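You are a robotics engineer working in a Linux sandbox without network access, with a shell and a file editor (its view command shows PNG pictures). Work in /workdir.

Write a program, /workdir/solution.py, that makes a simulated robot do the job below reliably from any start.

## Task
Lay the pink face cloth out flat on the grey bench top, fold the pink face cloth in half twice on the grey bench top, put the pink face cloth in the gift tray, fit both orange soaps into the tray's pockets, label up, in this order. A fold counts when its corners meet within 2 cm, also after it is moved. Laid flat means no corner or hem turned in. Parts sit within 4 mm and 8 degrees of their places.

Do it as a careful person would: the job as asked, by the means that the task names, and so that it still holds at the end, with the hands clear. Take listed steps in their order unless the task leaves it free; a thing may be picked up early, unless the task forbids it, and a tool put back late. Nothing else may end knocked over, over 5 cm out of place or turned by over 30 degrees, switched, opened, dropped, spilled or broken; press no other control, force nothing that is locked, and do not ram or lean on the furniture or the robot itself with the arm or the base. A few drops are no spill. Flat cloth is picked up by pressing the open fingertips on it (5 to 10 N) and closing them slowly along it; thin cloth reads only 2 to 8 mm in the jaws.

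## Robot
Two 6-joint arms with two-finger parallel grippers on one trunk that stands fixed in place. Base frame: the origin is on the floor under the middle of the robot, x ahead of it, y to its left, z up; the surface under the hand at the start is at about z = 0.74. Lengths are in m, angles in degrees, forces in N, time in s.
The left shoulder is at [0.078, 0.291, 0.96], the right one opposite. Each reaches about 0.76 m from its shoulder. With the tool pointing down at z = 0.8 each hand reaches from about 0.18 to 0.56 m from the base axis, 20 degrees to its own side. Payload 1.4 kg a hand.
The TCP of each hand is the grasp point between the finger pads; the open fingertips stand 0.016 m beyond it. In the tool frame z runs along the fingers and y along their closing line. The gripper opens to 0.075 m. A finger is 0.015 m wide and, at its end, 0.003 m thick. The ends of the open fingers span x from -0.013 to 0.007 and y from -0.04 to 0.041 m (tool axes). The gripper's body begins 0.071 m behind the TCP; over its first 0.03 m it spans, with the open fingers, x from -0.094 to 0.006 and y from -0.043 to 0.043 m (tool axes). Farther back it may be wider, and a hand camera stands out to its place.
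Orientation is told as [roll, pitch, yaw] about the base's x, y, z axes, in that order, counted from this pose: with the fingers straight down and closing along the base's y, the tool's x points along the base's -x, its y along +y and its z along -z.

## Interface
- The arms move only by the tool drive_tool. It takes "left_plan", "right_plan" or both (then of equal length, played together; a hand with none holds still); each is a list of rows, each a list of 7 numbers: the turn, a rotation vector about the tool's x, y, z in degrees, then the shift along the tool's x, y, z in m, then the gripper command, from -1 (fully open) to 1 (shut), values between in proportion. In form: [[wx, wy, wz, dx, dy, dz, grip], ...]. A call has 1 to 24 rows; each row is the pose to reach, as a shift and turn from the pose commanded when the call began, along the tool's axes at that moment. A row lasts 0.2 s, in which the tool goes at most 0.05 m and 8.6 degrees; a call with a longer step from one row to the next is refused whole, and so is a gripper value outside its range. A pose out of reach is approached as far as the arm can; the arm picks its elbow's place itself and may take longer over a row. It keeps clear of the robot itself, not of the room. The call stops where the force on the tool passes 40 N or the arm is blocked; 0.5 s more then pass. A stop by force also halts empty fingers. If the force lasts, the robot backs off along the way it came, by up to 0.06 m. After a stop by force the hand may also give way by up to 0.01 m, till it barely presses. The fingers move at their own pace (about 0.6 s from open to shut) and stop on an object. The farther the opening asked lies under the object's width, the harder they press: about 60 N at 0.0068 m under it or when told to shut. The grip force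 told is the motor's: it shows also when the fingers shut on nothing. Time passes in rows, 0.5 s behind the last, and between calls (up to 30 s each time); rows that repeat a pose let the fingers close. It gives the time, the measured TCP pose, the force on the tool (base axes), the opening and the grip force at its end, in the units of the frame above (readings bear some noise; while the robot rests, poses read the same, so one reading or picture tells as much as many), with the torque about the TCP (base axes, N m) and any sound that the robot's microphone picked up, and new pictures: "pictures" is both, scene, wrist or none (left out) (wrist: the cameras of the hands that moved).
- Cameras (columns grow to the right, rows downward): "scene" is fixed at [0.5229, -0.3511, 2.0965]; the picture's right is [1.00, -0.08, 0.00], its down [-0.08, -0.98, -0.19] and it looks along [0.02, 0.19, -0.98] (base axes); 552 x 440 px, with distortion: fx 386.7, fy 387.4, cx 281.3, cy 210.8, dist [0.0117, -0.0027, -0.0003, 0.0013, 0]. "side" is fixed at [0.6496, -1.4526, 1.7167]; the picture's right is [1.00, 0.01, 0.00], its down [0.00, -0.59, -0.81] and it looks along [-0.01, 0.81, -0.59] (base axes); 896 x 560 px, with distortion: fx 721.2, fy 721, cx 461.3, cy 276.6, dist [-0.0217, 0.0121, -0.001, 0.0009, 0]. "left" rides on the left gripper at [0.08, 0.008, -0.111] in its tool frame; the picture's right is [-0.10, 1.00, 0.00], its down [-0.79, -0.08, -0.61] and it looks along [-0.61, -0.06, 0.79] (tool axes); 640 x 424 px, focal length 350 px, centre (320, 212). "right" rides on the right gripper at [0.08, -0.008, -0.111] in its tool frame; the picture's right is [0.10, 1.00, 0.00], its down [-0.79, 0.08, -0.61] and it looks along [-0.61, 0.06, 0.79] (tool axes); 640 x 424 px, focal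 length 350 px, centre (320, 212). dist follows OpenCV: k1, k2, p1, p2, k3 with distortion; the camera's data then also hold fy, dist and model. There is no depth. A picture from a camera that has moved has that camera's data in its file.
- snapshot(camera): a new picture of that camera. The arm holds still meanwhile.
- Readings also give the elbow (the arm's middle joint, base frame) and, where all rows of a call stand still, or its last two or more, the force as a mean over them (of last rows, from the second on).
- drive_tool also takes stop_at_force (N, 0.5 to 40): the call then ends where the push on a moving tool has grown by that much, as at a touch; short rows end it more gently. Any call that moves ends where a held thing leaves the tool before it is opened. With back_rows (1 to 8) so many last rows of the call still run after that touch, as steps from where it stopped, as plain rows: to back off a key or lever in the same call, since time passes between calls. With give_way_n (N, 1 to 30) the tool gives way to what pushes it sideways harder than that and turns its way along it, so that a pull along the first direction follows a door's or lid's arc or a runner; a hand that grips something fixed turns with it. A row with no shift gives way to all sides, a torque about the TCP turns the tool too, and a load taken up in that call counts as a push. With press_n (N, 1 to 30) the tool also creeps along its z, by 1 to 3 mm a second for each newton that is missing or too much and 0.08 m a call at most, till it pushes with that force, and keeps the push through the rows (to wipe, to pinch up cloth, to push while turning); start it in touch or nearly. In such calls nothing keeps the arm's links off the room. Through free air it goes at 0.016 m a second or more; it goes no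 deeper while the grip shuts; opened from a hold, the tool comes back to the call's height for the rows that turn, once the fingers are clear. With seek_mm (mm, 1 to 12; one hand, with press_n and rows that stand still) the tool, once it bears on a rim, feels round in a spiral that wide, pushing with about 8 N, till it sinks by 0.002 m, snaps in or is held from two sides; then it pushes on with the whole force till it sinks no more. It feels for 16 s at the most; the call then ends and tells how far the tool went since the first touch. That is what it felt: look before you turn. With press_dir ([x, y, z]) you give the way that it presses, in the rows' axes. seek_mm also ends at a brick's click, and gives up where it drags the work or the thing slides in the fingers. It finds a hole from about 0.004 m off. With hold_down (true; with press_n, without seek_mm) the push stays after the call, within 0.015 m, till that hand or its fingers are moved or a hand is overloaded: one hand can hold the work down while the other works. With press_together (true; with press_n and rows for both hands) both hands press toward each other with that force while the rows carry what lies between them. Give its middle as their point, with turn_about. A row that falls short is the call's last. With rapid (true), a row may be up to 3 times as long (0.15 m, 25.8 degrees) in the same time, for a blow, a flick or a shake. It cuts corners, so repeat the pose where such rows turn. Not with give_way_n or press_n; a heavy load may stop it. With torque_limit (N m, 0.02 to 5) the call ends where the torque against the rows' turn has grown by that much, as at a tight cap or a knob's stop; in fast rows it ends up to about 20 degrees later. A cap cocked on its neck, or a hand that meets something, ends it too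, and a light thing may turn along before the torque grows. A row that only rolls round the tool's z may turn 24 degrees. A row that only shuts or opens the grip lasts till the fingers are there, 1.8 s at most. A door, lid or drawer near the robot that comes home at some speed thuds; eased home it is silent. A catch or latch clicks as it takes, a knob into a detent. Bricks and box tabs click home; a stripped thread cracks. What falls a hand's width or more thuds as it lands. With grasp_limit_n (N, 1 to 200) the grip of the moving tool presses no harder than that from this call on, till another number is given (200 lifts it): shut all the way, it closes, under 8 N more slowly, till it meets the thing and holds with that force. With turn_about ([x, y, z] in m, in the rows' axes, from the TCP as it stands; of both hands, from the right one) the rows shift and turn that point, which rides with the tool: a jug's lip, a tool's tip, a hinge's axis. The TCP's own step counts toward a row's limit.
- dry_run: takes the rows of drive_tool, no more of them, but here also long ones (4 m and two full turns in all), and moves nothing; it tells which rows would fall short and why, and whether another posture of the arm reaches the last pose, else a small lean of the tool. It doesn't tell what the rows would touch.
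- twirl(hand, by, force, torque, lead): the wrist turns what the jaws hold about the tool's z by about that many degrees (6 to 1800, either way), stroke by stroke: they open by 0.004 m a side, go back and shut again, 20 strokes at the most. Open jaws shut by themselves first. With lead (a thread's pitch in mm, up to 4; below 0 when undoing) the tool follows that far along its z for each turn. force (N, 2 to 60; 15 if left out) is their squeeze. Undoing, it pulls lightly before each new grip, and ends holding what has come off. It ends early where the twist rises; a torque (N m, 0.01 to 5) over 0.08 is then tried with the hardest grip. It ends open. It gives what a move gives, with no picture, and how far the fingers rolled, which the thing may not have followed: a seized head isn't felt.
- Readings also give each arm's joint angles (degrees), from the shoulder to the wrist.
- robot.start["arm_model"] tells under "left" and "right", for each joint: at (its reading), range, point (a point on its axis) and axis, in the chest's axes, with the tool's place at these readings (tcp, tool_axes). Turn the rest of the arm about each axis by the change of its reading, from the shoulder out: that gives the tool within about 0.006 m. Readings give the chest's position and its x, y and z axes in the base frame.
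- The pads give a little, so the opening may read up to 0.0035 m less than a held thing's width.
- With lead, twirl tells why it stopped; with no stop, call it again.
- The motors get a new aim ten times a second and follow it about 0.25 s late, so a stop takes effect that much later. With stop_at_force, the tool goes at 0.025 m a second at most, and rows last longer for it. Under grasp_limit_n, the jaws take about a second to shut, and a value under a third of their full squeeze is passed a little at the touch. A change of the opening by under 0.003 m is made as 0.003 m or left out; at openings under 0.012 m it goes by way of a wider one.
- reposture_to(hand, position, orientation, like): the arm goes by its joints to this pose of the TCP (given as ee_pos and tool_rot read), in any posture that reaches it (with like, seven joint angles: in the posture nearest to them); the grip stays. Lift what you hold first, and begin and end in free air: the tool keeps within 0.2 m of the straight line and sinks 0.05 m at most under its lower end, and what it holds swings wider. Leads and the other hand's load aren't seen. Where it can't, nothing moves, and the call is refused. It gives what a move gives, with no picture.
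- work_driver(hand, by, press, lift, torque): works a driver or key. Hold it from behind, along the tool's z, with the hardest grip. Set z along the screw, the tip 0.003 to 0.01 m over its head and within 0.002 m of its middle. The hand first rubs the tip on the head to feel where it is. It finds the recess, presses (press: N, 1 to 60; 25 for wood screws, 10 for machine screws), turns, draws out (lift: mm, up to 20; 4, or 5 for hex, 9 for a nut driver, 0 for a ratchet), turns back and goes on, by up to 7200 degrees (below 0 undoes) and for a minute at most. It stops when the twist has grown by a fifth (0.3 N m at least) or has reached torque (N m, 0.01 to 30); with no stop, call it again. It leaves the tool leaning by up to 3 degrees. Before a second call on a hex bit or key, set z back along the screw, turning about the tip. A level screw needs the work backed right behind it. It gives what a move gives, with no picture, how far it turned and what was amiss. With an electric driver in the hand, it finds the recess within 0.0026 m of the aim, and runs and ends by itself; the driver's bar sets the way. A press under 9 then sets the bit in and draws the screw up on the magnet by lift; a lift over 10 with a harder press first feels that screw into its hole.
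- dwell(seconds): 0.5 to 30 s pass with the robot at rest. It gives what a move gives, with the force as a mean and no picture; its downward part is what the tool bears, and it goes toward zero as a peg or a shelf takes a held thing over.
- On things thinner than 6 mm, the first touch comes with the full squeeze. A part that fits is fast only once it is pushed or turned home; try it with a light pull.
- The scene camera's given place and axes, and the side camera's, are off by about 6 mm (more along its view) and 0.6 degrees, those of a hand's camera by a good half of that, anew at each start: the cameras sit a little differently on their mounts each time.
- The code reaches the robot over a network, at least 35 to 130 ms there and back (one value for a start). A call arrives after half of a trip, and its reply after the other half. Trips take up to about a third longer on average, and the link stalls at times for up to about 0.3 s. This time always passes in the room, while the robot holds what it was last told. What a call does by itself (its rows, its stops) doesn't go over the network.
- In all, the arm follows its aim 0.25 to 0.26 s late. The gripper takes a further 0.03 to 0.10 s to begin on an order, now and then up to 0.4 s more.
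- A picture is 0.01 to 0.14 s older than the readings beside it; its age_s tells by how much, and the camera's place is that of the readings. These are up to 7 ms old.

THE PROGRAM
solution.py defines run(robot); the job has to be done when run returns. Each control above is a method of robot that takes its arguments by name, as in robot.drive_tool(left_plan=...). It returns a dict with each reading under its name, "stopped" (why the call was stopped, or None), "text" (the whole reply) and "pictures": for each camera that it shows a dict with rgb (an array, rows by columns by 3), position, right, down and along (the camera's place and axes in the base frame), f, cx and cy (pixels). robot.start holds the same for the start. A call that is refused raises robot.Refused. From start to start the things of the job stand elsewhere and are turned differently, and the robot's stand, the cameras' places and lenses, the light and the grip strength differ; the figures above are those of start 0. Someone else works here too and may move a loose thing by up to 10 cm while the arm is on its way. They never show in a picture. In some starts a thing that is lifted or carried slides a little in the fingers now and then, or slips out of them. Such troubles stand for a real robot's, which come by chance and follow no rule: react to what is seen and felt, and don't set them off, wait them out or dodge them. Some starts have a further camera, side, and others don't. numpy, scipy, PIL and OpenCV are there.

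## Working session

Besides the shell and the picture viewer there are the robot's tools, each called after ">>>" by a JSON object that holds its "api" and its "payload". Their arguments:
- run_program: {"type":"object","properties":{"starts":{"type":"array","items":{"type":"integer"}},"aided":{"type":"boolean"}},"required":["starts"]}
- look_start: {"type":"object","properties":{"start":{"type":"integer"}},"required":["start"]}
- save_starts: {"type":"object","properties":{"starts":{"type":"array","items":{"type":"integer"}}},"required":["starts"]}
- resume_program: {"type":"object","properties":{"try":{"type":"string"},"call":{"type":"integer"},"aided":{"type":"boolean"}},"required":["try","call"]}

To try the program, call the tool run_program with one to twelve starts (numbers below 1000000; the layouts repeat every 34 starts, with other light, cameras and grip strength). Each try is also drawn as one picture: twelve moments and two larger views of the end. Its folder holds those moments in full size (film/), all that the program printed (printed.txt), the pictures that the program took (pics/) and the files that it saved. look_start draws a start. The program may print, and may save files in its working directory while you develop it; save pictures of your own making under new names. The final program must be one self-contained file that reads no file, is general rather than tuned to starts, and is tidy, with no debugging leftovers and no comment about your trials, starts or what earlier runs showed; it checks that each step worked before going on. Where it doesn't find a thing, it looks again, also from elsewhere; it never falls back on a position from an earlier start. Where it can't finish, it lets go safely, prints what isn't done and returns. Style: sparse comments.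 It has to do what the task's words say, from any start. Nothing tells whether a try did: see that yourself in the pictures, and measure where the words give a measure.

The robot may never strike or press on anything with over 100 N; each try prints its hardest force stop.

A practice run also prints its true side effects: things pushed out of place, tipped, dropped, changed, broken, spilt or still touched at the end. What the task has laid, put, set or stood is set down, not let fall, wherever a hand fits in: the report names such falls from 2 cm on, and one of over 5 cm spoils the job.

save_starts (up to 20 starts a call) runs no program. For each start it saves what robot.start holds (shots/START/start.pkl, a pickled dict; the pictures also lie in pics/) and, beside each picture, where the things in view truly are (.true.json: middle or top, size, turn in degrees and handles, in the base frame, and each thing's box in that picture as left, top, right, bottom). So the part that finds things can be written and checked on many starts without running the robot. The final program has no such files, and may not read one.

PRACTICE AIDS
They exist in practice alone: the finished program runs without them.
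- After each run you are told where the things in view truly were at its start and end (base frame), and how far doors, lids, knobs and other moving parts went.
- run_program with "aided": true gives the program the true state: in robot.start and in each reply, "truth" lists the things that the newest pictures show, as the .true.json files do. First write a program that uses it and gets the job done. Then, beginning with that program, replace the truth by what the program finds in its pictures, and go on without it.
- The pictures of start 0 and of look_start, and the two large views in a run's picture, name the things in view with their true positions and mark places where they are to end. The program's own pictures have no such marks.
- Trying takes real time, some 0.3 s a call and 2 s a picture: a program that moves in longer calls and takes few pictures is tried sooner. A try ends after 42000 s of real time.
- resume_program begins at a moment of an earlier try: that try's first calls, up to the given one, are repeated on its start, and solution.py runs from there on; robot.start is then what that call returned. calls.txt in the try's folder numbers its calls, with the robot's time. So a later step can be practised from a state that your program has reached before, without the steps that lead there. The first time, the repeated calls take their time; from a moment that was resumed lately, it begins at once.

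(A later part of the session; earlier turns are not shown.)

```bash
cd /workdir && sed -n 960,1400p solution.py
```

```text
    """A pinch at `at`, steered by the outline's point `mark`.

    At an edge, one finger pins the cloth there while the other sweeps the edge `inward` against it;
    the hand leans as it closes, so that the sweeping finger stays `step` below the pinning one.
    """

    def __init__(self, at, mark, R, inward=None, step=0.0, trim=0.0):
        self.at, self.mark, self.R, self.inward, self.step, self.trim = at, mark, R, inward, step, trim

    def pads(self, pose, width):
        """The ends of the pinning and of the sweeping finger."""
        p, R = pose
        half = width / 2 * R[:, 1] * np.sign(R[:2, 1] @ self.inward)
        return tips(p, R) + half, tips(p, R) - half

    def stop(self, width, height, rock=0.0):
        """The fingertips' middle at an opening, with the lower one at a height, and the orientation."""
        if self.inward is None:
            return self.at, height, width, self.R
        lean = self.trim + math.asin(min((self.step + rock) / max(width, 0.016), 0.64))
        R = turn_of(-lean * np.r_[left_of(self.inward), 0]) @ self.R
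        back = width / 2 * R[:2, 1] * np.sign(R[:2, 1] @ self.inward)
        return self.at - back, height + width / 2 * abs(R[2, 1]), width, R


def pair_of_grasps(places, options, room):
    """The cheapest orientations for both hands that keep them apart: (cost, orientations), or None."""
    left, right = (options[h][:50] for h in HANDS)
    for cost, *turns in sorted(((a[0] + b[0], a[1], b[1]) for a in left for b in right), key=lambda p: p[0]):
        if gap_between(*[(over(places[h], 0, R), R) for h, R in zip(HANDS, turns)]) > room:
            return cost, dict(zip(HANDS, turns))
    return None


def swing_of(point, centre, to):
    """How far the cloth turns, like a trailer, when it is dragged by a point, and how much it may buckle."""
    angle = wrap(bearing(centre - point) - bearing(point - to))
    left = math.atan(math.tan(math.radians(angle / 2)) * math.exp(-norm(to - point) / 0.25))
    return 2 * math.degrees(left) - angle, max(abs(angle) - 65, 0)


def landing(tray, turn, off):
    """Where a pinch, `off` the packet's middle, ends on the tray's bed, and the way to the packet's spine."""
    trail = heading(bearing(tray[1][:, 0]) + turn)
    return points_of(tray, BED)[:2] + (off[0] - 0.002) * trail + (off[1] - 0.008) * left_of(trail), trail


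def levelled(pose, pivot):
    """A pose that a hand camera saw, rid of the hand's own unknown lean about a point."""
    Q = turn_of(np.cross(pose[1][:, 2], UP))
    return pivot + Q @ (pose[0] - pivot), Q @ pose[1]


class Cloth:
    def __init__(self, rig):
        self.rig = rig
        self.shift = {h: np.zeros(2) for h in HANDS}
        # How much too high each hand reads its height: roughly, and on top of that at the last exact pinch.
        self.lift, self.floor = dict.fromkeys(HANDS, 0.0), dict.fromkeys(HANDS, 0.0)
        self.sighted = set()
        self.tried, self.doubled = [], []
        self.tray = None
        self.near = np.array([0.31, 0.15])
        self.ahead = np.array([1.0, 0.0])
        self.spine = left_of(self.ahead)

    def place(self, x, y):
        """A point of the work area, counted from the middle of its near side."""
        return self.near + x * self.ahead + y * left_of(self.ahead)

    def look(self):
        """The cloth's outline, with the hands out of the way; also keeps the work area clear of the tray."""
        self.tray = self.rig.search(find_tray, 'the tray')
        outline = self.rig.search(find_cloth, 'the cloth')
        edge = points_of(self.tray, CUBE * TRAY)[:, 1].max()
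        if edge > 0.24:
            raise Failed('the tray takes up the part of the bench that both hands reach')
        self.near[1] = np.clip(edge + 0.2, 0.15, 0.26)
        return outline

    def sight(self, hand, points, mark, radius=0.035, search=0.04, z=0.003):
        """Update where this hand finds what an outline shows; returns the change, or None."""
        change = match_outline(self.rig.hand_view(hand), points + self.shift[hand], mark + self.shift[hand],
                               radius, search if hand in self.sighted else 0.07, z + self.lift[hand])
        if change is not None:
            self.shift[hand] = self.shift[hand] + change
            self.sighted.add(hand)
            for other in set(HANDS) - self.sighted:
                self.shift[other] = 0.7 * self.shift[hand]
        return change

    def paths(self, ways, turns=None):
        """Poses that take the fingertips through stops (xy, height, opening, orientation), the wrists leaning apart."""
        paths = {h: [] for h in ways}
        for stops in zip(*ways.values()):
            axis = np.r_[left_of(unit(stops[0][0] - stops[-1][0])), 0]
            for tilt in np.radians(np.arange(0, 25, 2)):
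                poses = [leaning(h, stop[0] + self.shift[h], stop[1] + self.lift[h],
                                 turn_of(SIGN[h] * tilt * axis) @ (stop[3] if len(stop) > 3 else turns[h]))
                         for h, stop in zip(ways, stops)]
                if len(poses) < 2 or gap_between(*poses) > 0.028:
                    break
            for hand, pose, stop in zip(ways, poses, stops):
                paths[hand].append((*pose, stop[2] if len(stop) > 2 else None))
        return paths

    def hover(self, shape, spots, width, layers, radius=0.035):
        """Bring the open fingers over the spots as the hands' own cameras see them."""
        rig, height = self.rig, 0.014 + 0.005 * layers

        def above(z):
            return self.paths({h: [s.stop(width, z)] for h, s in spots.items()})

        high = {h: path[0][:2] for h, path in above(height + 0.055).items()}
        if not rig.travel(high, width, then=above(height + 0.022), hold=1, pictures='wrist'):
            return False
        for look in range(3):
            changes = [self.sight(h, shape, s.mark, radius, z=EDGE[layers]) for h, s in spots.items()]
            if any(c is None for c in changes):
                self.shift, self.sighted = {h: np.zeros(2) for h in HANDS}, set()
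                return False
            if look and max(map(norm, changes)) < 0.008:
                break
            if not rig.move(above(height), step=0.012, hold=1, check=True):
                return False
            rig.settle(list(spots), 0.003, 2)
            rig.stay(list(spots), pictures='wrist')
        return True

    def gauge(self, hand, shape, spot, layers):
        """Note the point of the cloth on which the inner finger has come down; returns how far it is off."""
        p, R = self.rig.pose(hand)
        pad = spot.pads((p, R), self.rig.width(hand))[0]
        level = pad[2] + min(0.007 * R[2, 0], -0.013 * R[2, 0]) - BENCH - self.lift[hand]
        self.floor[hand] = level - 0.0015 * layers
        change = self.sight(hand, shape, spot.mark, 0.022, 0.02, level + EDGE[layers] - EDGE[1])
        if change is not None and layers > 1:
            # The finger's dent bends the edges ahead, so only the nearest one is trusted.
            self.shift[hand] = self.shift[hand] - change + (change @ spot.inward) * spot.inward
        off, spot.at = pad[:2] - self.shift[hand] - spot.at, pad[:2] - self.shift[hand]
        return off

    def is_level(self, hands, width):
        """Learn at what height the fingertips meet the bench; True if that is about where they were meant to."""
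        errors = {}
        for hand in hands:
            p, R = self.rig.pose(hand)
            errors[hand] = tips(p, R)[2] - width / 2 * abs(R[2, 1]) - BENCH - self.lift[hand] - 0.0025
            self.lift[hand] = np.clip(self.lift[hand] + errors[hand], -0.02, 0.025)
        return max(map(abs, errors.values())) < 0.007

    def pinch(self, shape, spots, width, layers=1, exact=False, push=6.0, level=0.0):
        """Pinch the cloth at the spots; False if it is not there or not caught."""
        rig = self.rig

        def close(hands, widths, lift=0.0, rock=0.0, **options):
            paths = self.paths({h: [s.stop(w, level + lift + 0.001, rock) for w in widths] for h, s in spots.items()})
            return rig.move({h: paths[h] for h in hands}, **options)

        def touch(start, rock, **options):
            close(spots, [width], start + 0.003, rock, step=0.008)
            close(spots, [width], 0.0, rock, step=0.002, push=4.0, hold=2, **options)

        def heights(finger):
            return {h: s.pads(rig.pose(h), width)[finger][2] for h, s in spots.items()}

        for tries in range(3):
            if not self.hover(shape, spots, width, layers):
                return False
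            if layers == 3:
                break
            touch(0.003, 0.007 * exact)
            if tries == 2 or self.is_level(spots, width):
                break
            rig.rise(spots, 0.06)
        if exact:
            bench, clear = heights(1), 0.01 + 0.005 * layers
            for tries in range(3):
                shifts, wanted = dict(self.shift), {h: s.at for h, s in spots.items()}
                close(spots, [width], clear, -0.005, step=0.012)
                touch(0.003 * layers, -0.005, pictures='wrist')
                cloth = heights(0)
                offs = {h: self.gauge(h, shape, s, layers) for h, s in spots.items()}
                if tries == 2 or all(abs(offs[h] @ s.inward) < 0.005 and norm(offs[h]) < 0.01 for h, s in spots.items()):
                    break
                close(spots, [width], clear, -0.005, step=0.012)
                for hand, spot in spots.items():
                    spot.at, self.shift[hand] = wanted[hand], shifts[hand] - 0.8 * offs[hand]
            bias = 0.001 if layers < 4 else -0.003
            for hand, spot in spots.items():
                spot.trim = np.clip(cloth[hand] - bench[hand] - spot.step - bias, -0.005, 0.005) / width
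        elif layers == 3 and not close(spots, [width], step=0.008):
            return False
        # Small changes of the opening get lost, so the last one is large.
        widths = [*np.linspace(width, 0.013, math.ceil((width - 0.013) / 0.0045) + 1), 0.0012 * exact]
        if not close(spots, widths, push=push, hold=3):
            close(spots, [0], push=push, hold=2)
        slack = [h for h in spots if rig.squeeze(h) < 5]
        if slack:
            close(slack, [0.008, 0], push=push, hold=3)
        return all(rig.width(h) > 0.001 for h in spots)

    def carry(self, ways, turns=None, step=0.02, **options):
        """Take the fingertips through their stops; False if the cloth is lost on the way."""
        done = self.rig.move(self.paths(ways, turns), step=step, check=True, **options)
        return done and all(self.rig.width(h) > 0.0008 for h in ways)

    def let_go(self):
        """Bring whatever is held down to the bench, open and lift off."""
        rig, width = self.rig, 0.045
        paths = {}
        for hand in HANDS:
            p, R = rig.arms[hand].goal
            if tips(p, R)[2] > BENCH + 0.045 and 0.0008 < rig.width(hand) < 0.025:
                paths[hand] = [(*leaning(hand, tips(p, R)[:2], 0.04, R), None)]
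        if paths:
            rig.move(paths)
        poses = {h: rig.arms[h].goal for h in HANDS if rig.arms[h].width < 0.025}
        if poses:
            rig.move({h: [(p + f * width / 2 * abs(R[2, 1]) * UP, R, f * width) for f in (0.3, 0.65, 1)]
                      for h, (p, R) in poses.items()}, hold=1)
        rig.rise(HANDS, 0.1)

    def attempt(self, step, *details):
        """Make a step, let go whatever comes of it, and look again."""
        try:
            step(*details)
        except (Failed, self.rig.robot.Refused) as why:
            print(f'A step was cut short: {why}')
        self.let_go()
        return self.look()

    # Spreading

    def staleness(self, xy):
        return sum(norm(xy - old) < 0.03 for old in self.tried[-10:] + 4 * self.doubled)

    def hems(self, outline):
        """Pairs of corners that may be the ends of one hem: (doubt, corner, next corner), the likeliest first."""
        corners = [c for c in outline.corners if sum(norm(c.xy - old) < 0.045 for old in self.doubled) < 2]
        found = []
        for i, a in enumerate(corners):
            for b in (corners[(i + k) % len(corners)] for k in (1, 2, 3)[:len(corners) - 1]):
                length = norm(b.xy - a.xy)
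                doubt = (abs(length - CLOTH) + outline.bulge(a, b)
                         + 0.002 * (max(a.angle - 100, 0) + max(b.angle - 100, 0)))
                if doubt < 0.065 and length < CLOTH + 0.02:
                    found.append((1000 * doubt + 5 * (self.staleness(a.xy) + self.staleness(b.xy)), a, b))
        return sorted(found, key=lambda f: f[0])

    def lay_stop(self, hand, x, z):
        return self.place(0.025 + x, SIGN[hand] * (CLOTH / 2 - 0.018)), z

    def hem_holds(self, a, b):
        """Ways for both hands to take a hem by its ends: (cost, spots, orientations at the end)."""
        inward = left_of(unit(b.xy - a.xy))
        for pair, by_edge in itertools.product(((a, b), (b, a)), (True, False)):
            ends, side = dict(zip(HANDS, pair)), unit(pair[0].xy - pair[1].xy)
            square = wrap(bearing(left_of(self.ahead)) - bearing(side))
            if abs(square) > 92:
                continue
            if by_edge:
                places = {h: c.xy - SIGN[h] * 0.018 * side + 0.012 * inward for h, c in ends.items()}
                options = {h: grasps(h, places[h] + self.shift[h], along(inward, 7), 20) for h in HANDS}
            else:
                places = {h: c.xy + 0.02 * c.inward for h, c in ends.items()}
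                options = {h: grasps(h, places[h] + self.shift[h], across(c.inward), 40) for h, c in ends.items()}
            for hand in HANDS:
                xy, z = self.lay_stop(hand, 0, 0)
                finals = [tool(yaw_of(R) + square, 12) for _, R in options[hand]]
                options[hand] = [o for o, R in zip(options[hand], finals)
                                 if abs(wrap(yaw_of(R) - bearing(xy - base_of(hand)[:2]))) < 106]
            found = pair_of_grasps(places, options, 0.025)
            if found:
                cost, turns = found
                spots = {h: Spot(places[h] + 0.016 * inward, c.xy, turns[h], inward) if by_edge
                         else Spot(places[h], c.xy, turns[h]) for h, c in ends.items()}
                cost = (0.2 * cost + 0.1 * abs(square) + 0.5 * max(abs(square) - 68, 0)
                        + (0 if by_edge else 15 + 20 * (pair[0] is b)))
                yield cost, spots, {h: tool(yaw_of(turns[h]) + square, 12) for h in HANDS}

    def hang_and_lay(self, outline, spots, turns):
        """Lift a hem till the cloth hangs free, then draw it down flat toward the robot."""

        def ways(*stops):
            return {h: [self.lay_stop(h, share * x, z) for x, z in stops] for h in HANDS}

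        share = 1.0
        while share > 0.75 and max(norm(way[0][0] + self.shift[h] - base_of(h)[:2])
                                   for h, way in ways((0.34, 0)).items()) > 0.73:
            share -= 0.02

        self.tried += [s.mark for s in spots.values()]
        if not (self.pinch(outline.points, spots, 0.044)
                and self.carry({h: [(s.at, 0.04)] for h, s in spots.items()}, {h: s.R for h, s in spots.items()})):
            return
        if spots['left'].inward is None and min(map(self.rig.width, HANDS)) < 0.00235:
            return
        # A thick hold may be a crease and not a corner: it is used only when met for the second time.
        doubled = [h for h in spots if self.rig.width(h) > 0.0056]
        if doubled and not self.doubled:
            self.doubled = [spots[h].mark for h in doubled]
            return
        self.doubled = 2 * [self.place(0, SIGN[h] * CLOTH / 2) for h in doubled]
        if self.carry(ways((0.15, 0.2), (0.26, 0.31), (0.34, 0.295)), turns, 0.03, hold=3):
            self.carry(ways((0.34, 0.275), (0.34, 0.275), (0.25, 0.24), (0.16, 0.165), (0.095, 0.09), (0.06, 0.055),
                            (0.035, 0.032), (0.015, 0.017), (0, 0.008)), turns, 0.12, rapid=True)
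        else:
            # What is still held is drawn out rather than let down in a heap.
            self.carry(ways((0.14, 0.13), (0, 0.02), (-0.03, 0.008)), turns, 0.03)

    def drags_to_bring(self, outline, a, b):
        """Drags by either end of a hem, costed by how well it then lies for both hands."""
        drags = []
        for corner, other, sign in ((a, b, 1), (b, a, -1)):
            for x in np.arange(0.0, 0.26, 0.03):
                for y in np.arange(-0.13, 0.2, 0.03):
                    to = self.place(x, y)
                    swing, buckle = swing_of(corner.xy, outline.centre, to)
                    if buckle < 20 and norm(to - corner.xy) > 0.05:
                        end = to + rz(math.radians(swing))[:2, :2] @ (other.xy - corner.xy)
                        cost = (norm(to - self.place(0.04, 0.13 * sign)) ** 2
                                + norm(end - self.place(0.04, -0.13 * sign)) ** 2
                                + 20 * min((end - self.near) @ self.ahead + 0.03, 0) ** 2)
                        drags.append((cost + 0.01 * self.staleness(corner.xy) + 0.001 * buckle, corner, to))
        return drags

    def drags_to_open(self, outline):
        """Long outward drags, by the corners that look most like the cloth's own."""
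        drags, care = [], 4.0 if outline.area > 0.7 * CLOTH ** 2 else 1.5
        for corner in outline.corners:
            for x, y, cost in ((-0.03, 0.12, 0), (-0.03, 0.04, 3), (0, -0.12, 15), (0.24, 0.17, 45), (0.2, -0.1, 55)):
                to = self.place(x, y)
                way = to - corner.xy
                if norm(way) > 0.08:
                    cost += (2 * max(corner.angle - 100, 0) + 15 * self.staleness(corner.xy)
                             + 20 * unit(way) @ corner.inward + 250 * (corner.xy - outline.centre) @ self.ahead
                             + 200 * max(0.23 - norm(way), 0) + care * swing_of(corner.xy, outline.centre, to)[1])
                    drags.append((cost, corner, to))
        return drags

    def within_reach(self, drags):
        """For each corner its cheapest drag that a hand can make: (hand, spot, where to)."""
        options, done = {}, set()
        for _, corner, to in sorted(drags, key=lambda d: d[0]):
            at = corner.xy + 0.02 * corner.inward
            if corner not in options:
                options[corner] = [(*o, h) for h in HANDS
                                   for o in grasps(h, at + self.shift[h], across(corner.inward), 60)[:1]]
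            usable = [o for o in options[corner] if norm(to - base_of(o[2])[:2]) < 0.62]
            if usable and corner not in done:
                done.add(corner)
                _, R, hand = min(usable, key=lambda o: o[0])
                yield hand, Spot(at, corner.xy, R), to

    def drag(self, outline, hand, spot, to):
        self.tried.append(spot.mark)
        if self.pinch(outline.points, {hand: spot}, 0.044, 3):
            way, azimuth = to - spot.mark, bearing(to - base_of(hand)[:2])
            yaw = wrap(yaw_of(spot.R) - azimuth) + swing_of(spot.mark, outline.centre, to)[0]
            if self.carry({hand: [(spot.at + 0.15 * way, 0.04)]}, {hand: spot.R}, 0.03):
                self.doubled = []
                self.carry({hand: [(spot.at + 0.9 * way, 0.025), (spot.at + way, 0.007)]},
                           {hand: tool(azimuth + np.clip(yaw, -95, 95))}, 0.03)

    def shake_out(self, outline):
        """Lift the cloth by one point till it hangs free, and draw it down over the work area."""
        holds = []
        for corner, depth in itertools.product(outline.corners, (0.025, 0.045, 0.07)):
            at = corner.xy + depth * corner.inward
            inside, outside = -self.overhang(at), (abs(self.in_tray(at)) - TRAY[:2]).max()
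            for hand in HANDS if max(inside, outside) > 0.033 else ():
                holds += [(cost + 600 * depth + 25 * self.staleness(corner.xy), hand, Spot(at, corner.xy, R), inside > 0)
                          for cost, R in grasps(hand, at + self.shift[hand], across(corner.inward), 60)[:1]]
        if not holds:
            raise Failed('no hand can pinch the cloth')
        _, hand, spot, on_bed = min(holds, key=lambda h: h[0])
        self.tried.append(spot.mark)
        self.doubled = []
        base, near = base_of(hand)[:2], self.place(0, 0.05 * SIGN[hand] - 0.03)
        far = near + 0.22 * self.ahead
        far = base + min(norm(far - base), 0.62) * unit(far - base)
        turn = {hand: tool(bearing(far - base))}
        if (self.pinch(outline.points, {hand: spot}, 0.044, 3, level=BED_LEVEL * on_bed)
                and self.carry({hand: [(spot.at, 0.1)]}, {hand: spot.R})
                and self.carry({hand: [(spot.at, 0.33), (far, 0.4)]}, turn, 0.035, hold=4)):
            self.carry({hand: [(far, 0.3), ((far + near) / 2, 0.1), (near, 0.025), (near, 0.007)]}, turn, 0.035)

    def moves(self, outline, stuck):
        """The moves that may spread the cloth further, the best first."""
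        hems = self.hems(outline) if outline.area > 0.56 * CLOTH ** 2 else []
        holds = [(doubt + cost, *hold) for doubt, *hem in hems[:4] for cost, *hold in self.hem_holds(*hem)]
        for cost, *hold in sorted(holds, key=lambda h: h[0])[:3]:
            if cost < hems[0][0] + 55 + 20 * stuck:
                yield self.hang_and_lay, *hold
        for drags in [self.drags_to_bring(outline, *hem[1:]) for hem in hems[:1]] + [self.drags_to_open(outline)]:
            for drag in self.within_reach(drags):
                yield self.drag, *drag
        yield self.shake_out,

    def spread(self, outline, tangled):
        """Work on the cloth till it lies flat where both hands can fold it."""
        stuck, best, idle = 0, 0.0, 6 * tangled
        for _ in range(40):
            if outline.is_flat() and self.near_corners(outline):
                return outline
            if outline.area > best + 0.002:
                best, idle = outline.area, idle * (not best)
            if idle > (11 if outline.area > 0.7 * CLOTH ** 2 else 5) or self.touches_tray(outline):
                moves, best, idle = [(self.shake_out,)], 0.0, -1
            else:
                moves = list(itertools.islice(self.moves(outline, stuck), stuck // 2 + 1))
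            move, *details = moves[stuck // 2 % len(moves)]
            before, outline = outline, self.attempt(move, outline, *details)
            stuck, idle = stuck + 1 if outline.is_like(before) else 0, idle + 1
        raise Failed('the cloth does not lie flat')

    # Folding

    def frame_of(self, outline, ahead=None):
        """The outline's corners, near left, near right, far right, far left, and its axes."""
        quad = outline.quad()
        quad = np.roll(quad, -int(np.argmin((quad + np.roll(quad, -1, 0)) @ (self.ahead if ahead is None else ahead))), 0)
        return quad, unit(quad[2] + quad[3] - quad[0] - quad[1]), unit(quad[0] + quad[3] - quad[1] - quad[2])

    def steady(self, hand, *poses, least=-12):
        """Orientations of one pitch for the fingertips at places (xy, yaw, roll), or None."""
        for pitch in sorted(range(least, 45, 2), key=abs):
            turns = [tool(yaw, pitch, roll) for _, yaw, roll in poses]
            places = [xy + self.shift[hand] for xy, *_ in poses]
            if all(reaches(hand, over(xy + k * unit(xy - base_of(hand)[:2]), z, R), R)
                   for xy, R in zip(places, turns) for k, z in ((-0.006, -0.02), (0.012, 0), (0.012, 0.04))):
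                return turns
        return None

    def near_corners(self, outline):
        """The pinches for the first fold, if the flat cloth lies well for it."""
        quad, u, v = self.frame_of(outline)
        if norm((quad[0] + quad[1]) / 2 - self.near) > 0.07 or u @ self.ahead < 0.95:
            return None
        spots = {}
```

```bash
cd /workdir && sed -n 1400,1960p solution.py
```

```text
        spots = {}
        for hand, corner in zip(HANDS, quad):
            s = SIGN[hand]
            at, yaw = corner - s * 0.022 * v + 0.036 * u, bearing(-s * v)
            turns = self.steady(hand, (at - 0.019 * u, yaw, s * 5), (corner - s * 0.022 * v + 0.13 * u, yaw, 0), least=14)
            if not turns:
                return None
            spots[hand] = Spot(at, corner, turns[1], u, 0.003)
        return spots

    def unroll(self, pins, level, width, rock=0.0, sweep=0.0):
        """Undo a pinch: one finger pins the layers down while the other lets their edge out.

        The pinning finger leaves by a `sweep` over the edge, which lays it down if it still stands.
        """
        def stop(spot, w, z, out):
            xy, *rest = spot.stop(w, z, rock * w)
            return xy - out * sweep * spot.inward, *rest

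        def stops(*steps):
            return {h: [stop(s, w, self.floor[h] + level + z, out) for w, z, out in steps] for h, s in pins.items()}

        widths = np.linspace(0.014, width, math.ceil((width - 0.014) / 0.009) + 1)
        self.carry(stops(*[(w, 0, 0) for w in widths]), hold=1)
        self.carry(stops((width, 0.009, 0), (width, 0.018, 0.1), (width, 0.025, 0.8), (width, 0.047, 1)))

    def pat(self, pins, aside, level):
        """Pat the top layer beside the pins from the inside out, which lays down a ridge that a pinch has left."""
        steps = [(x, z, 0.008) for x in (0.022, 0.008, -0.006, -0.02) for z in (0.023, 0, 0, 0.023)]
        steps = [(0.022, 0.048, 0.008), *steps, (-0.02, 0.03, 0.03)]
        self.carry({h: [(s.at + aside + x * s.inward, self.floor[h] + level + z, w, s.R) for x, z, w in steps]
                    for h, s in pins.items()}, None, 0.009)

    def spans(self, hands, way, layers):
        """The length of the fold's lower part as each hand sees it, or None."""
        spans = []
        for hand in hands:
            out = left_of(way) * SIGN[hand]
            heights = self.lift[hand] + self.floor[hand] + np.array([0.001 + 0.004 * layers, 0.011 * layers])
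            spans.append(span_of(self.rig.hand_view(hand), tips(*self.rig.pose(hand))[:2], way, out, heights))
        return None if None in spans else np.array(spans)

    def lay_on(self, shape, marks, ends, turns, way, layers, stages, veer=0.0):
        """Bring held edges down on `ends` by sight, steeply so that nothing slides, and let them unroll.

        Each stage is (stops, search, trust, spans, gains). The cameras look along the hem and judge that
        distance poorly, so it counts only by a share. The crease is steered to `spans` from the far edge.
        The gains are for its place, for its slant, and for taking back what earlier stages have pulled.
        The edges `veer` to the left only on the last leg, where that no longer rolls the crease aslant.
        """
        rig, start, side, ends, pulled = self.rig, dict(self.shift), left_of(way), dict(ends), 0.0

        def approach(*stops, **options):
            return self.carry({h: [(xy - x * way, self.floor[h] + z) for x, z in stops] for h, xy in ends.items()},
                              turns, 0.015, hold=1, **options)

        for stops, search, trust, wanted, gains in stages:
            if not approach(*stops):
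                break
            if search < 0.03:
                rig.settle(list(ends), 0.002, 2)
            rig.stay(list(ends), pictures='wrist')
            before = dict(self.shift)
            for hand in ends:
                self.sight(hand, shape, marks[hand], 0.022, search, self.floor[hand] + EDGE[layers] + 0.001)
            seen = np.array([self.shift[h] - start[h] for h in ends])
            # Where the lower layer has swung round, the upper one unrolls aslant.
            swing = (seen[0] - seen[1]) @ way + 0.021 if len(seen) > 1 else 0.0
            aside = trust * np.clip(seen.mean(0) @ side + 0.22 * swing, -0.025, 0.025)
            for hand, change in zip(ends, seen):
                self.shift[hand] = self.shift[hand] + (aside - change @ side) * side
            spans = self.spans(ends, way, layers) if wanted else None
            if spans is not None and abs(spans - wanted).max() < 0.025:
                lag, moved = spans - wanted, np.mean([self.shift[h] - before[h] for h in ends], 0) @ way
                pull = gains[0] * lag.mean() - moved - gains[2] * pulled
                slant, pulled = gains[1] * np.clip(lag[0] - lag[-1], -0.01, 0.01), pulled + pull
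                ends = {h: xy + (pull + SIGN[h] * slant) * way - 0.3 * slant * side for h, xy in ends.items()}
        else:
            level, ends = 0.003 + 0.005 * layers, {h: xy + veer * side for h, xy in ends.items()}
            pins = {h: Spot(xy - 0.003 * way, None, tool(yaw_of(turns[h]), pitch_of(turns[h])), -way)
                    for h, xy in ends.items()}
            if approach((0.005, 0.018 + 0.008 * layers), (0, 0.004 + 0.008 * layers)):
                self.carry({h: [(*s.stop(0.006, self.floor[h] + level)[:2], None, s.R)] for h, s in pins.items()},
                           None, 0.008, hold=1)
                self.unroll(pins, level, 0.04 + 0.006 * layers, -0.3, 0.03 * (layers == 1))
                self.pat(pins, 0.03 * (layers - 1) * side, 0.008 * layers - 0.003)
        self.shift = start

    def first_fold(self, outline):
        """Lift the near hem till the rest has slid closer, then lay it on the far hem."""
        quad, u, v = self.frame_of(outline)
        spots = self.near_corners(outline)
        if not self.pinch(quad, spots, 0.048, exact=True):
            return
        slid, ends = quad - 0.115 * u, {}
        marks, turns = dict(zip(HANDS, slid[:1:-1])), {h: s.R for h, s in spots.items()}
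        for hand, spot in spots.items():
            grip = spot.at - spot.mark
            short = grip @ u + 0.0022 + 0.0058 * SIGN[hand]
            # The upper layer is set off to the right, as the inner layers creep out in the second fold.
            ends[hand] = marks[hand] - short * u + (grip @ v - 0.0103) * v
        if self.carry({h: [(s.at + 0.003 * u, 0.03), (s.at - 0.04 * u, 0.145)] for h, s in spots.items()}, turns):
            self.lay_on(slid, marks, ends, turns, u, 1,
                        [([(0.101, 0.085), (0.091, 0.06)], 0.06, 0.4, None, None),
                         ([(0.062, 0.075), (0.04, 0.068)], 0.04, 0.9, (0.1314, 0.1356), (1.3, 0.25, 0)),
                         ([(0.04, 0.068)], 0.03, 0.95, (0.1309, 0.1336), (1.2, 0.25, 0)),
                         ([(0.022, 0.055), (0.015, 0.044)], 0.02, 0.95, (0.1259, 0.1256), (0.6, 0.5, 0)),
                         ([(0.012, 0.04)], 0.02, 0.95, (0.1254, 0.1246), (1.3, 0.25, 0.42))], -0.014)

    def drift(self, quad, u, v, R):
        """How much farther ahead the left hand finds the first crease at its right end than at its left one."""
        ahead = []
        for corner, inward in ((quad[1], v), (quad[0], -v)):
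            spot = Spot(corner + 0.04 * inward + 0.035 * u, corner + 0.035 * inward, R)
            if not self.hover(quad, {'left': spot}, 0.053, 4, 0.03):
                return 0.0
            ahead.append(self.shift['left'] @ u)
        return np.clip(ahead[0] - ahead[1], -0.012, 0.012)

    def second_fold(self, outline, least):
        """Lay the strip's left end on its right one, if the jaws hold a thickness of at `least` that."""
        rig, hand, bite, inset = self.rig, 'left', 0.039, 0.05
        quad, u, v = self.frame_of(outline)
        left, right = unit(quad[0] - quad[3]), unit(quad[1] - quad[2])
        edge, end = quad[3] + inset * left, quad[2] + inset * right
        turns = self.steady(hand, (edge, bearing(u), 0), (end + bite * v, bearing(u), 0), least=0)
        if not turns:
            return self.slide(quad, self.place(0.09, 0))
        spot = Spot(edge - bite * v, quad[3] + 0.5 * inset * left, turns[0], -v, 0.006)
        drift = self.drift(quad, u, v, turns[0])
        if not self.pinch(quad, {hand: spot}, bite + 0.014, 2, True, push=8.0):
            return
        # The hand keeps its distance from the first crease.
        crease = unit(quad[0] - quad[1])
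        end = spot.at + ((end + edge - 2 * spot.at) @ v + 0.0079) * crease + (0.55 * drift - 0.001) * u
        rise = [(spot.at + f * (end - spot.at), z) for f, z in ((0.3, 0.085), (0.45, 0.095))]
        if (self.carry({hand: [(spot.at - 0.004 * v, 0.025, None, spot.stop(0, 0)[3])]}) and rig.width(hand) > least
                and self.carry({hand: rise}, {hand: turns[0]}) and rig.width(hand) > least):
            self.lay_on(quad, {hand: quad[2]}, {hand: end}, {hand: turns[1]}, -v, 2,
                        [([(0.062, 0.096)], 0.06, 0.2, None, None),
                         ([(0.042, 0.088), (0.022, 0.07)], 0.04, 0.2, (0.133,), (0.9, 0, 0)),
                         ([(0.011, 0.053)], 0.02, 0.2, (0.124,), (1.0, 0, 0))])
        else:
            # The lower layer is slipping out: draw the end back taut and let it settle.
            self.carry({hand: [(spot.at + 0.008 * v, 0.04, None, turns[0])]})
            self.carry({hand: [(spot.at + 0.02 * v, 0.04, 0.04), (spot.at + 0.035 * v, 0.05, 0.06)]},
                       {hand: turns[0]}, 0.008)

    # Stowing

    def slide(self, quad, to):
        """Press the open fingers on the folded cloth and shift it as a whole."""
        at = quad.mean(0)
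        for hand in sorted(HANDS, key=lambda h: norm(at - base_of(h)[:2])):
            yaw = bearing(at - base_of(hand)[:2])
            turns = self.steady(hand, (at, yaw, 0), (to, yaw, 0))
            if turns:
                break
        else:
            raise Failed('the folded cloth is out of reach')
        turn = {hand: turns[0]}
        if (self.hover(quad, {hand: Spot(at, at, turns[0])}, 0.056, 4, 0.07)
                and self.carry({hand: [(at, 0.012)]}, turn, 0.01)
                and self.carry({hand: [(at, 0.009)]}, turn, push=5.0, hold=1)):
            self.carry({hand: [(to, 0.009)]}, turn, 0.01, push=5.0, hold=1)

    def in_tray(self, points):
        return (points - self.tray[0][:2]) @ self.tray[1][:2, :2]

    def overhang(self, points):
        """How far the points reach beyond the tray's bed."""
        return abs(self.in_tray(points) - BED[:2]).max() - HALF_BED

    def stow_plan(self, at, inward, off):
        """How best to pinch the packet at a place and land it: (orientation, turn in the tray), or None."""
        hand, plans, yaw = 'right', [], bearing(inward) - 90
        poses = (at - 0.025 * inward, yaw, 8), (at, yaw, 40)
        for turn in (0, 90, 180, 270):
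            end, trail = landing(self.tray, turn, off)
            azimuth, final = bearing(end - base_of(hand)[:2]), bearing(trail) - 90
            if abs(wrap(final - azimuth)) < 100:
                both = self.steady(hand, *poses, (end, final, 35), (end + 0.06 * trail, final, 40),
                                   (end - 0.025 * trail, final, 10), least=-4)
                turns = both or self.steady(hand, *poses, least=-4)
                if turns:
                    pitch = pitch_of(turns[0])
                    plans.append((abs(pitch) + 50 * (not both) + 0.1 * abs(wrap(final - yaw)), tool(yaw, pitch), turn))
        return min(plans, key=lambda p: p[0])[1:] if plans else None

    def stow(self, outline, least):
        """Scoop the packet up beside its open corner and draw it down into the tray."""
        rig, hand, bite = self.rig, 'right', 0.054
        quad, u, v = self.frame_of(outline, self.spine)
        at, axes = quad[1] + 0.02 * unit(quad[0] - quad[1]) + bite * u, np.array([u, v])
        plan = self.stow_plan(at, u, axes @ (at - quad.mean(0)))
        if not plan:
            return self.slide(quad, self.place(0.06, -0.07))
        R, turn = plan
        spot = Spot(at, quad[1] + 0.02 * v, R, u, 0.012)

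        def goal(tray):
            end, trail = landing(tray, turn, axes @ (spot.at - quad.mean(0)))
            return Spot(end, None, rz(math.radians(bearing(trail) - bearing(u))) @ R, trail, 0.008, spot.trim)

        def down(*stops, **options):
            return self.carry({hand: [(end.at + x * end.inward + y * left_of(end.inward),
                                       self.floor[hand] + BED_LEVEL + z, None,
                                       end.stop(0, 0, 0.004 * (z > 0.03))[3]) for x, y, z in stops]}, **options)

        # The tray is sighted by the hand that is to land the packet, while its view is still free.
        end = goal(self.tray)
        above = self.paths({hand: [((end.at + points_of(self.tray, BED)[:2]) / 2, 0.13)]}, {hand: end.R})
        rig.travel({hand: above[hand][0][:2]}, 0.06, hold=1, pictures='wrist')
        shift = np.r_[self.shift[hand], 0]
        seen = sight_tray(rig.hand_view(hand), (self.tray[0] + shift, self.tray[1]), 0.8)
        seen = seen and levelled(seen, tips(*rig.pose(hand)))
        if not self.pinch(quad, {hand: spot}, bite + 0.018, 4, True, 8.0):
            return
        if rig.width(hand) < least:
            return self.unroll({hand: spot}, 0.013, bite + 0.012)
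        end = goal(self.tray if seen is None else (seen[0] - np.r_[self.shift[hand], 0], seen[1]))
        if not (self.carry({hand: [(spot.at + x * u, z) for x, z in ((0.005, 0.045), (0.025, 0.095), (0.03, 0.18))]},
                           {hand: spot.stop(0, 0)[3]})
                and down(DESCENT[0], step=0.025, hold=1)):
            return
        now = follow_tray(rig.fixed_view(), self.tray)
        if now is not None:
            end = goal(now)
            down(DESCENT[0], step=0.025, hold=1)
        if down(*DESCENT[1:-2], step=0.012) and down(*DESCENT[-2:], step=0.01, hold=1):
            self.spine = end.inward
            # A hand that lags too high would leave the lowest layer buckled.
            lag = np.clip(rig.pose(hand)[0][2] - rig.arms[hand].goal[0][2] - 0.003, 0, 0.008)
            self.unroll({hand: end}, 0.015 + BED_LEVEL - lag, bite + 0.012)

    # The whole

    def fold(self, outline):
        """Fold the flat cloth twice."""
        outline = self.attempt(self.first_fold, outline)
        for least in (0.0049, 0.0049, 0.0049, 0.003, 0.003):
            if not outline.is_folded(1, 0.5):
                break
            self.spine = left_of(self.frame_of(outline)[1])
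            outline = self.attempt(self.second_fold, outline, least)
        return outline

    def put_in(self, outline):
        """Stow the packet as long as it lies folded on the bench."""
        for least in (0.007, 0.007, 0.007, 0.005, 0.005):
            if not outline.is_folded(0.5, 0.5) or self.touches_tray(outline):
                break
            outline = self.attempt(self.stow, outline, least)
        return outline

    def touches_tray(self, outline):
        return (abs(self.in_tray(outline.points)) < TRAY[:2] - 0.004).all(1).any()

    def finish(self):
        """Spread, fold and stow the cloth, beginning anew whenever it comes undone."""
        outline = self.look()
        for rounds in range(8):
            outline = self.spread(outline, rounds and outline.area < 0.56 * CLOTH ** 2)
            outline = self.put_in(self.fold(outline))
            if outline.is_folded(0.5, 0.5) and self.overhang(outline.points) < 0.012:
                return
        raise Failed('the cloth does not lie folded in the tray')


# ---------------------------------------------------------------- the soaps

def seat_of(tray, pocket, flip=0, lift=0.0):
    """The pose of a soap in a pocket, or `lift` above that."""
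    return carried(tray, (POCKETS[pocket] + UP * (SOAP[2] - POCKET_DEPTH + lift), rz(math.radians(90 + flip))))


def hold_of(soap, yaw, pitch):
    """How a resting soap comes to lie in a hand that is turned by `yaw` from its length."""
    R = tool(yaw, pitch)
    return within((-TIP * R[:, 2] + 0.009 * abs(R[2, 0]) * UP, R), (np.zeros(3), rx(on_edge(soap) * math.pi / 2)))


def hand_for(soap, held):
    """The hand's pose that puts a soap, `held` so in its frame, at a pose."""
    R = soap[1] @ held[1].T
    return soap[0] - R @ held[0], R


def foot_of(soap):
    """The point under a resting soap."""
    return soap[0] - SOAP[2 - on_edge(soap)] * UP


def misfit(soap, tray, pocket):
    """How a soap lies off its seat: the shift in the tray's axes, the yaw and the tilt."""
    p, R = within(seat_of(tray, pocket), soap)
    return p, wrap(bearing(R[:, 0]), 180), math.degrees(math.acos(min(R[2, 2], 1)))


class Soaps:
    def __init__(self, rig, cloth):
        self.rig, self.cloth = rig, cloth
        self.seated, self.missed, self.tried, self.taken = set(), [], [], None

    def clearing(self):
        """Where the cloth has lain."""
        return self.cloth.place(0.05, -0.07)

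    def is_placed(self, soap, tray):
        return any(norm(misfit(soap, tray, k)[0][:2]) < 0.04 for k in self.seated)

    def survey(self):
        """The tray and the soap that is to go next."""
        def loose(view):
            return [soap for soap in find_soaps(view) if not self.is_placed(soap, tray)
                    and sum(norm(soap[0][:2] - xy) < 0.04 for xy in self.missed) < 2]

        tray = self.rig.search(find_tray, 'the tray')
        soaps = self.rig.search(loose, 'a soap')
        return tray, min(soaps, key=lambda soap: norm(soap[0][:2] - self.clearing()) > 0.06)

    def plan(self, soap, goals):
        """The easiest way to take a soap to one of the goals: (hand, grasp, the goal's key), or None."""
        def strain(hand, p, R):
            out = np.r_[unit(p[:2] - base_of(hand)[:2]), 0]
            if not reaches(hand, p, R):
                return math.inf
            return 5 * sum(not reaches(hand, p + k * out + z * UP, R)
                           for k, z in ((-0.01, -0.01), (-0.025, 0), (0.015, 0.02), (0.03, 0.04)))

        plans = []
        for hand, yaw, pitch in itertools.product(HANDS, (90, -90, 0, 180), range(-36, 41, 4)):
            held = hold_of(soap, yaw, pitch)
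            cost = (0.6 * abs(pitch) + 6 * (yaw % 180 == 0) + strain(hand, *hand_for(soap, held))
                    + 12 * sum((h, y) == (hand, yaw) and abs(p - pitch) < 6 for h, y, p in self.tried))
            for key, goal in goals.items() if cost < math.inf else ():
                plans.append((cost + strain(hand, *hand_for(goal, held)), hand, (yaw, pitch), key))
        plans = [p for p in plans if p[0] < math.inf]
        return min(plans, key=lambda p: p[0])[1:] if plans else None

    def reach(self, hand, soap, held, lift=0.0):
        p, R = hand_for(soap, held)
        end = tips(p, R)
        return leaning(hand, end[:2], end[2] - BENCH + lift, R)

    def bring(self, hand, pose, step=0.012, within=0.001):
        """Go to a pose with care and take a picture there."""
        done = self.rig.move({hand: [(*pose, None)]}, step=step, hold=1)
        self.rig.settle([hand], within, 3)
        self.rig.stay([hand], pictures='wrist')
        return done

    def look_for(self, hand, soap, tray):
        """The soap nearest to where one is expected, as the hand's camera sees it, or None."""
        view, xy, flat = self.rig.hand_view(hand), soap[0][:2], rolled(soap) if on_edge(soap) else soap
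        rough = sorted(find_soaps(view, xy - 0.17, xy + 0.17, flat[0][2], 0.25),
                       key=lambda s: norm(s[0] - flat[0]))
        for p, R in rough + [flat]:
            guess = p, R @ rz(math.pi * (R[:, 0] @ soap[1][:, 0] < 0))
            found = (sight_soap(view, guess, least=0.9) or sight_soap(view, rolled(guess), least=0.9)
                     or sight_soap(view, guess))
            if found and not self.is_placed(found, tray):
                return found
        return None

    def find(self, hand, soap, grasp, tray):
        """Bring the open hand just over a soap by sight; returns the soap's pose, or None."""
        held = hold_of(soap, *grasp)
        self.rig.travel({hand: self.reach(hand, soap, held, 0.11)}, 2 * abs(held[1][1]) @ SOAP + 0.018,
                        then={hand: [(*self.reach(hand, soap, held, 0.075), None)]}, hold=1, pictures='wrist')
        for look in range(4):
            seen = self.look_for(hand, soap, tray)
            if seen is None:
                return None
            soap, moved = seen, norm(seen[0] - soap[0])
            if look and moved < 0.008:
                break
            height = (0.06 if moved > 0.06 else 0.026) + 0.01 * on_edge(soap)
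            self.bring(hand, self.reach(hand, soap, hold_of(soap, *grasp), height), 0.02, 0.002)
        return soap

    def take(self, hand, soap, grasp, deeper=0.0):
        """Grip the soap under the hand and lift it; returns how it then lies in the hand, or None."""
        rig, held = self.rig, hold_of(soap, *grasp)
        for _ in range(2):
            self.bring(hand, self.reach(hand, soap, held, -deeper), 0.008, 0.002)
            seen = sight_soap(rig.hand_view(hand), soap, least=0.85)
            if not seen or norm(seen[0] - soap[0]) < 0.006:
                break
            soap = seen
        wide, self.taken = rig.arms[hand].width, (held, foot_of(soap), rig.arms[hand].goal[1])
        rig.grip([hand], 0.0, hold=3, grasp_limit_n=20)
        if abs(rig.width(hand) - 2 * abs(held[1][1]) @ SOAP) > 0.006:
            rig.grip([hand], wide, hold=2)
            return None
        if not rig.move({hand: [(*self.reach(hand, soap, held, 0.056), None)]}, step=0.014, hold=1, pictures='wrist'):
            return None
        return self.in_hand(hand, rig.hand_view(hand), held)

    def in_hand(self, hand, view, held):
        """How the soap now lies in the hand; None if it is gone."""
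        if self.rig.width(hand) < 0.03:
            return None
        pose = self.rig.pose(hand)
        seen = sight_soap(view, carried(pose, held), 0.005)
        return held if seen is None else within(pose, seen)

    def take_stock(self, hand, held, tray, sunk):
        """How the soap lies in the hand and where the tray is, by the last picture; None if either is lost."""
        view = self.rig.hand_view(hand)
        seen = self.in_hand(hand, view, held)
        if seen is None:
            return None
        # Down in the tray, the soap's edges are easily mixed up with the wood's.
        held = held if sunk else seen
        view.hide(points_of(carried(self.rig.pose(hand), held), CUBE * (SOAP + 0.001)))
        tray = sight_tray(view, tray)
        return tray and (held, tray)

    def set_in(self, hand, held, tray, pocket, flip):
        """Steer the held soap over the pocket by sight and circle it in; returns the tray's pose, or None."""
        rig = self.rig

        def at(xy, height):
            p, R = seat_of(tray, pocket, flip, POCKET_DEPTH + height)
            return self.reach(hand, (p + np.r_[xy, 0], R), held)

        if not rig.travel({hand: at((0, 0), 0.037)}, hold=1, pictures='wrist'):
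            return None
        looks, pushes, pushed = 0, 0, False
        while pushes < 6 and looks < 8:
            stock = self.take_stock(hand, held, tray, pushed)
            if stock is None:
                return None
            held, tray = stock
            soap = carried(rig.pose(hand), held)
            off, yaw, tilt = misfit(soap, tray, pocket)
            bias = 0.002 * bool(pushes) * heading(120 * pushes)
            looks += 1
            if pushed and off[2] < POCKET_DEPTH - 0.0028 and abs(off[:2]).max() < 0.0035:
                rig.grip([hand], rig.width(hand) + 0.009, hold=2)
                rig.move({hand: [(*self.reach(hand, soap, held, 0.035), None)]}, step=0.01, hold=1, pictures='wrist')
                return tray
            if pushed:
                rig.move({hand: [(*at(bias, 0.012), None)]}, step=0.01)
                looks, pushes, pushed = 0, pushes + 1, False
            elif (off[2] < POCKET_DEPTH + 0.01 and abs(yaw) < 2 + 0.5 * looks
                  and norm(soap[0][:2] - seat_of(tray, pocket)[0][:2] - bias) < 0.001 + 0.0004 * looks):
                radii = np.array([0, 2, 3, 4, 4, 5, 5, 6, 6, 7, 7, 7, 6, 5, 4, 2, 0]) / 1000
                rig.move({hand: [(*at(bias + r * heading(51 * k), -0.003 - 0.0005 * k), None)
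                                 for k, r in enumerate(radii)]}, step=0.007, hold=1, pictures='wrist')
                looks, pushed = 0, True
                continue
            self.bring(hand, at(bias, 0.02 if norm(off[:2]) > 0.015 else 0.006))
        return None

    def put_down(self, hand, held, foot, R):
        """Set the held soap down over a point of the bench, with the hand turned as near to R as it can be."""
        rig, turn = self.rig, leaning(hand, foot[:2], 0.0, R)[1] @ held[1]
        soap = foot + abs(turn[2]) @ SOAP * UP, turn
        rig.rise([hand], 0.07)
        rig.travel({hand: self.reach(hand, soap, held, 0.06)})
        rig.move({hand: [(*self.reach(hand, soap, held, -0.002), None)]}, step=0.01, hold=1)
        rig.grip([hand], rig.width(hand) + 0.015, hold=2)
        rig.rise([hand], 0.1)

    def is_seated(self, hand, tray, pocket):
        view = self.rig.hand_view(hand)
        soap, tray = sight_soap(view, seat_of(tray, pocket), 0.004, True), sight_tray(view, tray)
        if soap is None or tray is None:
            return False
        off, yaw, tilt = misfit(soap, tray, pocket)
        return abs(off[:2]).max() < 0.004 and off[2] < 0.0025 and abs(yaw) < 6 and tilt < 10

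    def set_out(self, hand, held):
        """Set the held soap down in the clearing, its length toward the left arm; returns its rough pose."""
        xy, R = self.clearing(), self.rig.arms[hand].goal[1]
        own, wanted = (bearing(xy - base_of(h)[:2]) for h in (hand, 'left'))
        yaw = own + wrap(wanted - own + yaw_of(R) - bearing((R @ held[1])[:, 0]), 180)
        self.put_down(hand, held, np.r_[xy, BENCH + self.cloth.lift[hand]], tool(yaw, pitch_of(R)))
        return level_pose(xy, BENCH + SOAP[2], wanted)

    def turn_up(self, soap, tray):
        """Roll a soap on till its label shows: it is taken leaning one way and left leaning the other."""
        rig, hand = self.rig, 'left'
        rig.park(['right'])
        for _ in range(4):
            soap = self.find(hand, soap, (90, 0), tray)
            if not soap or shows_label(rig.hand_view(hand), soap):
                return
            held = self.take(hand, soap, (90, 40), 0.003)
            if not held:
                return
            R = rig.arms[hand].goal[1]
            self.put_down(hand, held, foot_of(soap), tool(yaw_of(R), pitch_of(R) - 78))
            soap = rolled(soap)

    def move_one(self, rough, tray, hand, grasp, seat):
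        """Take a soap to its seat; one that has none in reach, or hides its label, goes to the clearing."""
        rig, soap = self.rig, self.find(hand, rough, grasp, tray)
        if not soap:
            return self.missed.append(rough[0][:2])
        upright = shows_label(rig.hand_view(hand), soap)
        held = self.take(hand, soap, grasp)
        if held and not upright:
            self.turn_up(self.set_out(hand, held), tray)
        elif held and not seat:
            self.set_out(hand, held)
        elif held:
            tray = self.set_in(hand, held, tray, *seat)
            if tray and self.is_seated(hand, tray, seat[0]):
                self.seated.add(seat[0])

    def attempt(self, soap, tray, hand, grasp, seat):
        """Try to move a soap; whatever is still held after that is set down where it was taken."""
        rig, before = self.rig, len(self.seated)
        try:
            self.move_one(soap, tray, hand, grasp, seat)
        except (Failed, rig.robot.Refused) as why:
            print(f'A step was cut short: {why}')
        self.tried = [] if len(self.seated) > before else self.tried + [(hand, *grasp)]
        rig.stay(HANDS, 2)
        for side in HANDS:
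            if rig.width(side) > 0.03 and rig.squeeze(side) > 3:
                rig.rise([side], 0.09)
                self.put_down(side, *self.taken)

    def fill(self):
        for _ in range(14):
            tray, soap = self.survey()
            seats = {seat: seat_of(tray, *seat) for seat in itertools.product({0, 1} - self.seated, (0, 180))}
            plan = self.plan(soap, seats) or self.plan(soap, {None: soap})
            if plan:
                self.attempt(soap, tray, *plan)
            else:
                self.missed.append(soap[0][:2])
            if len(self.seated) == 2:
                return
        raise Failed(f'{2 - len(self.seated)} of the soaps not seated')


def run(robot):
    rig = Rig(robot)
    cloth = Cloth(rig)
    soaps = Soaps(rig, cloth)
    left = ['folding the cloth and putting it in the tray', 'fitting the soaps']
    try:
        for step in (cloth.finish, soaps.fill):
            step()
            left.pop(0)
    except (Failed, robot.Refused) as why:
        print(f'Not done: {" and ".join(left)} ({why}).')
    try:
        cloth.let_go()
        rig.park()
    except (Failed, robot.Refused) as why:
        print(f'The hands could not be parked ({why}).')
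```

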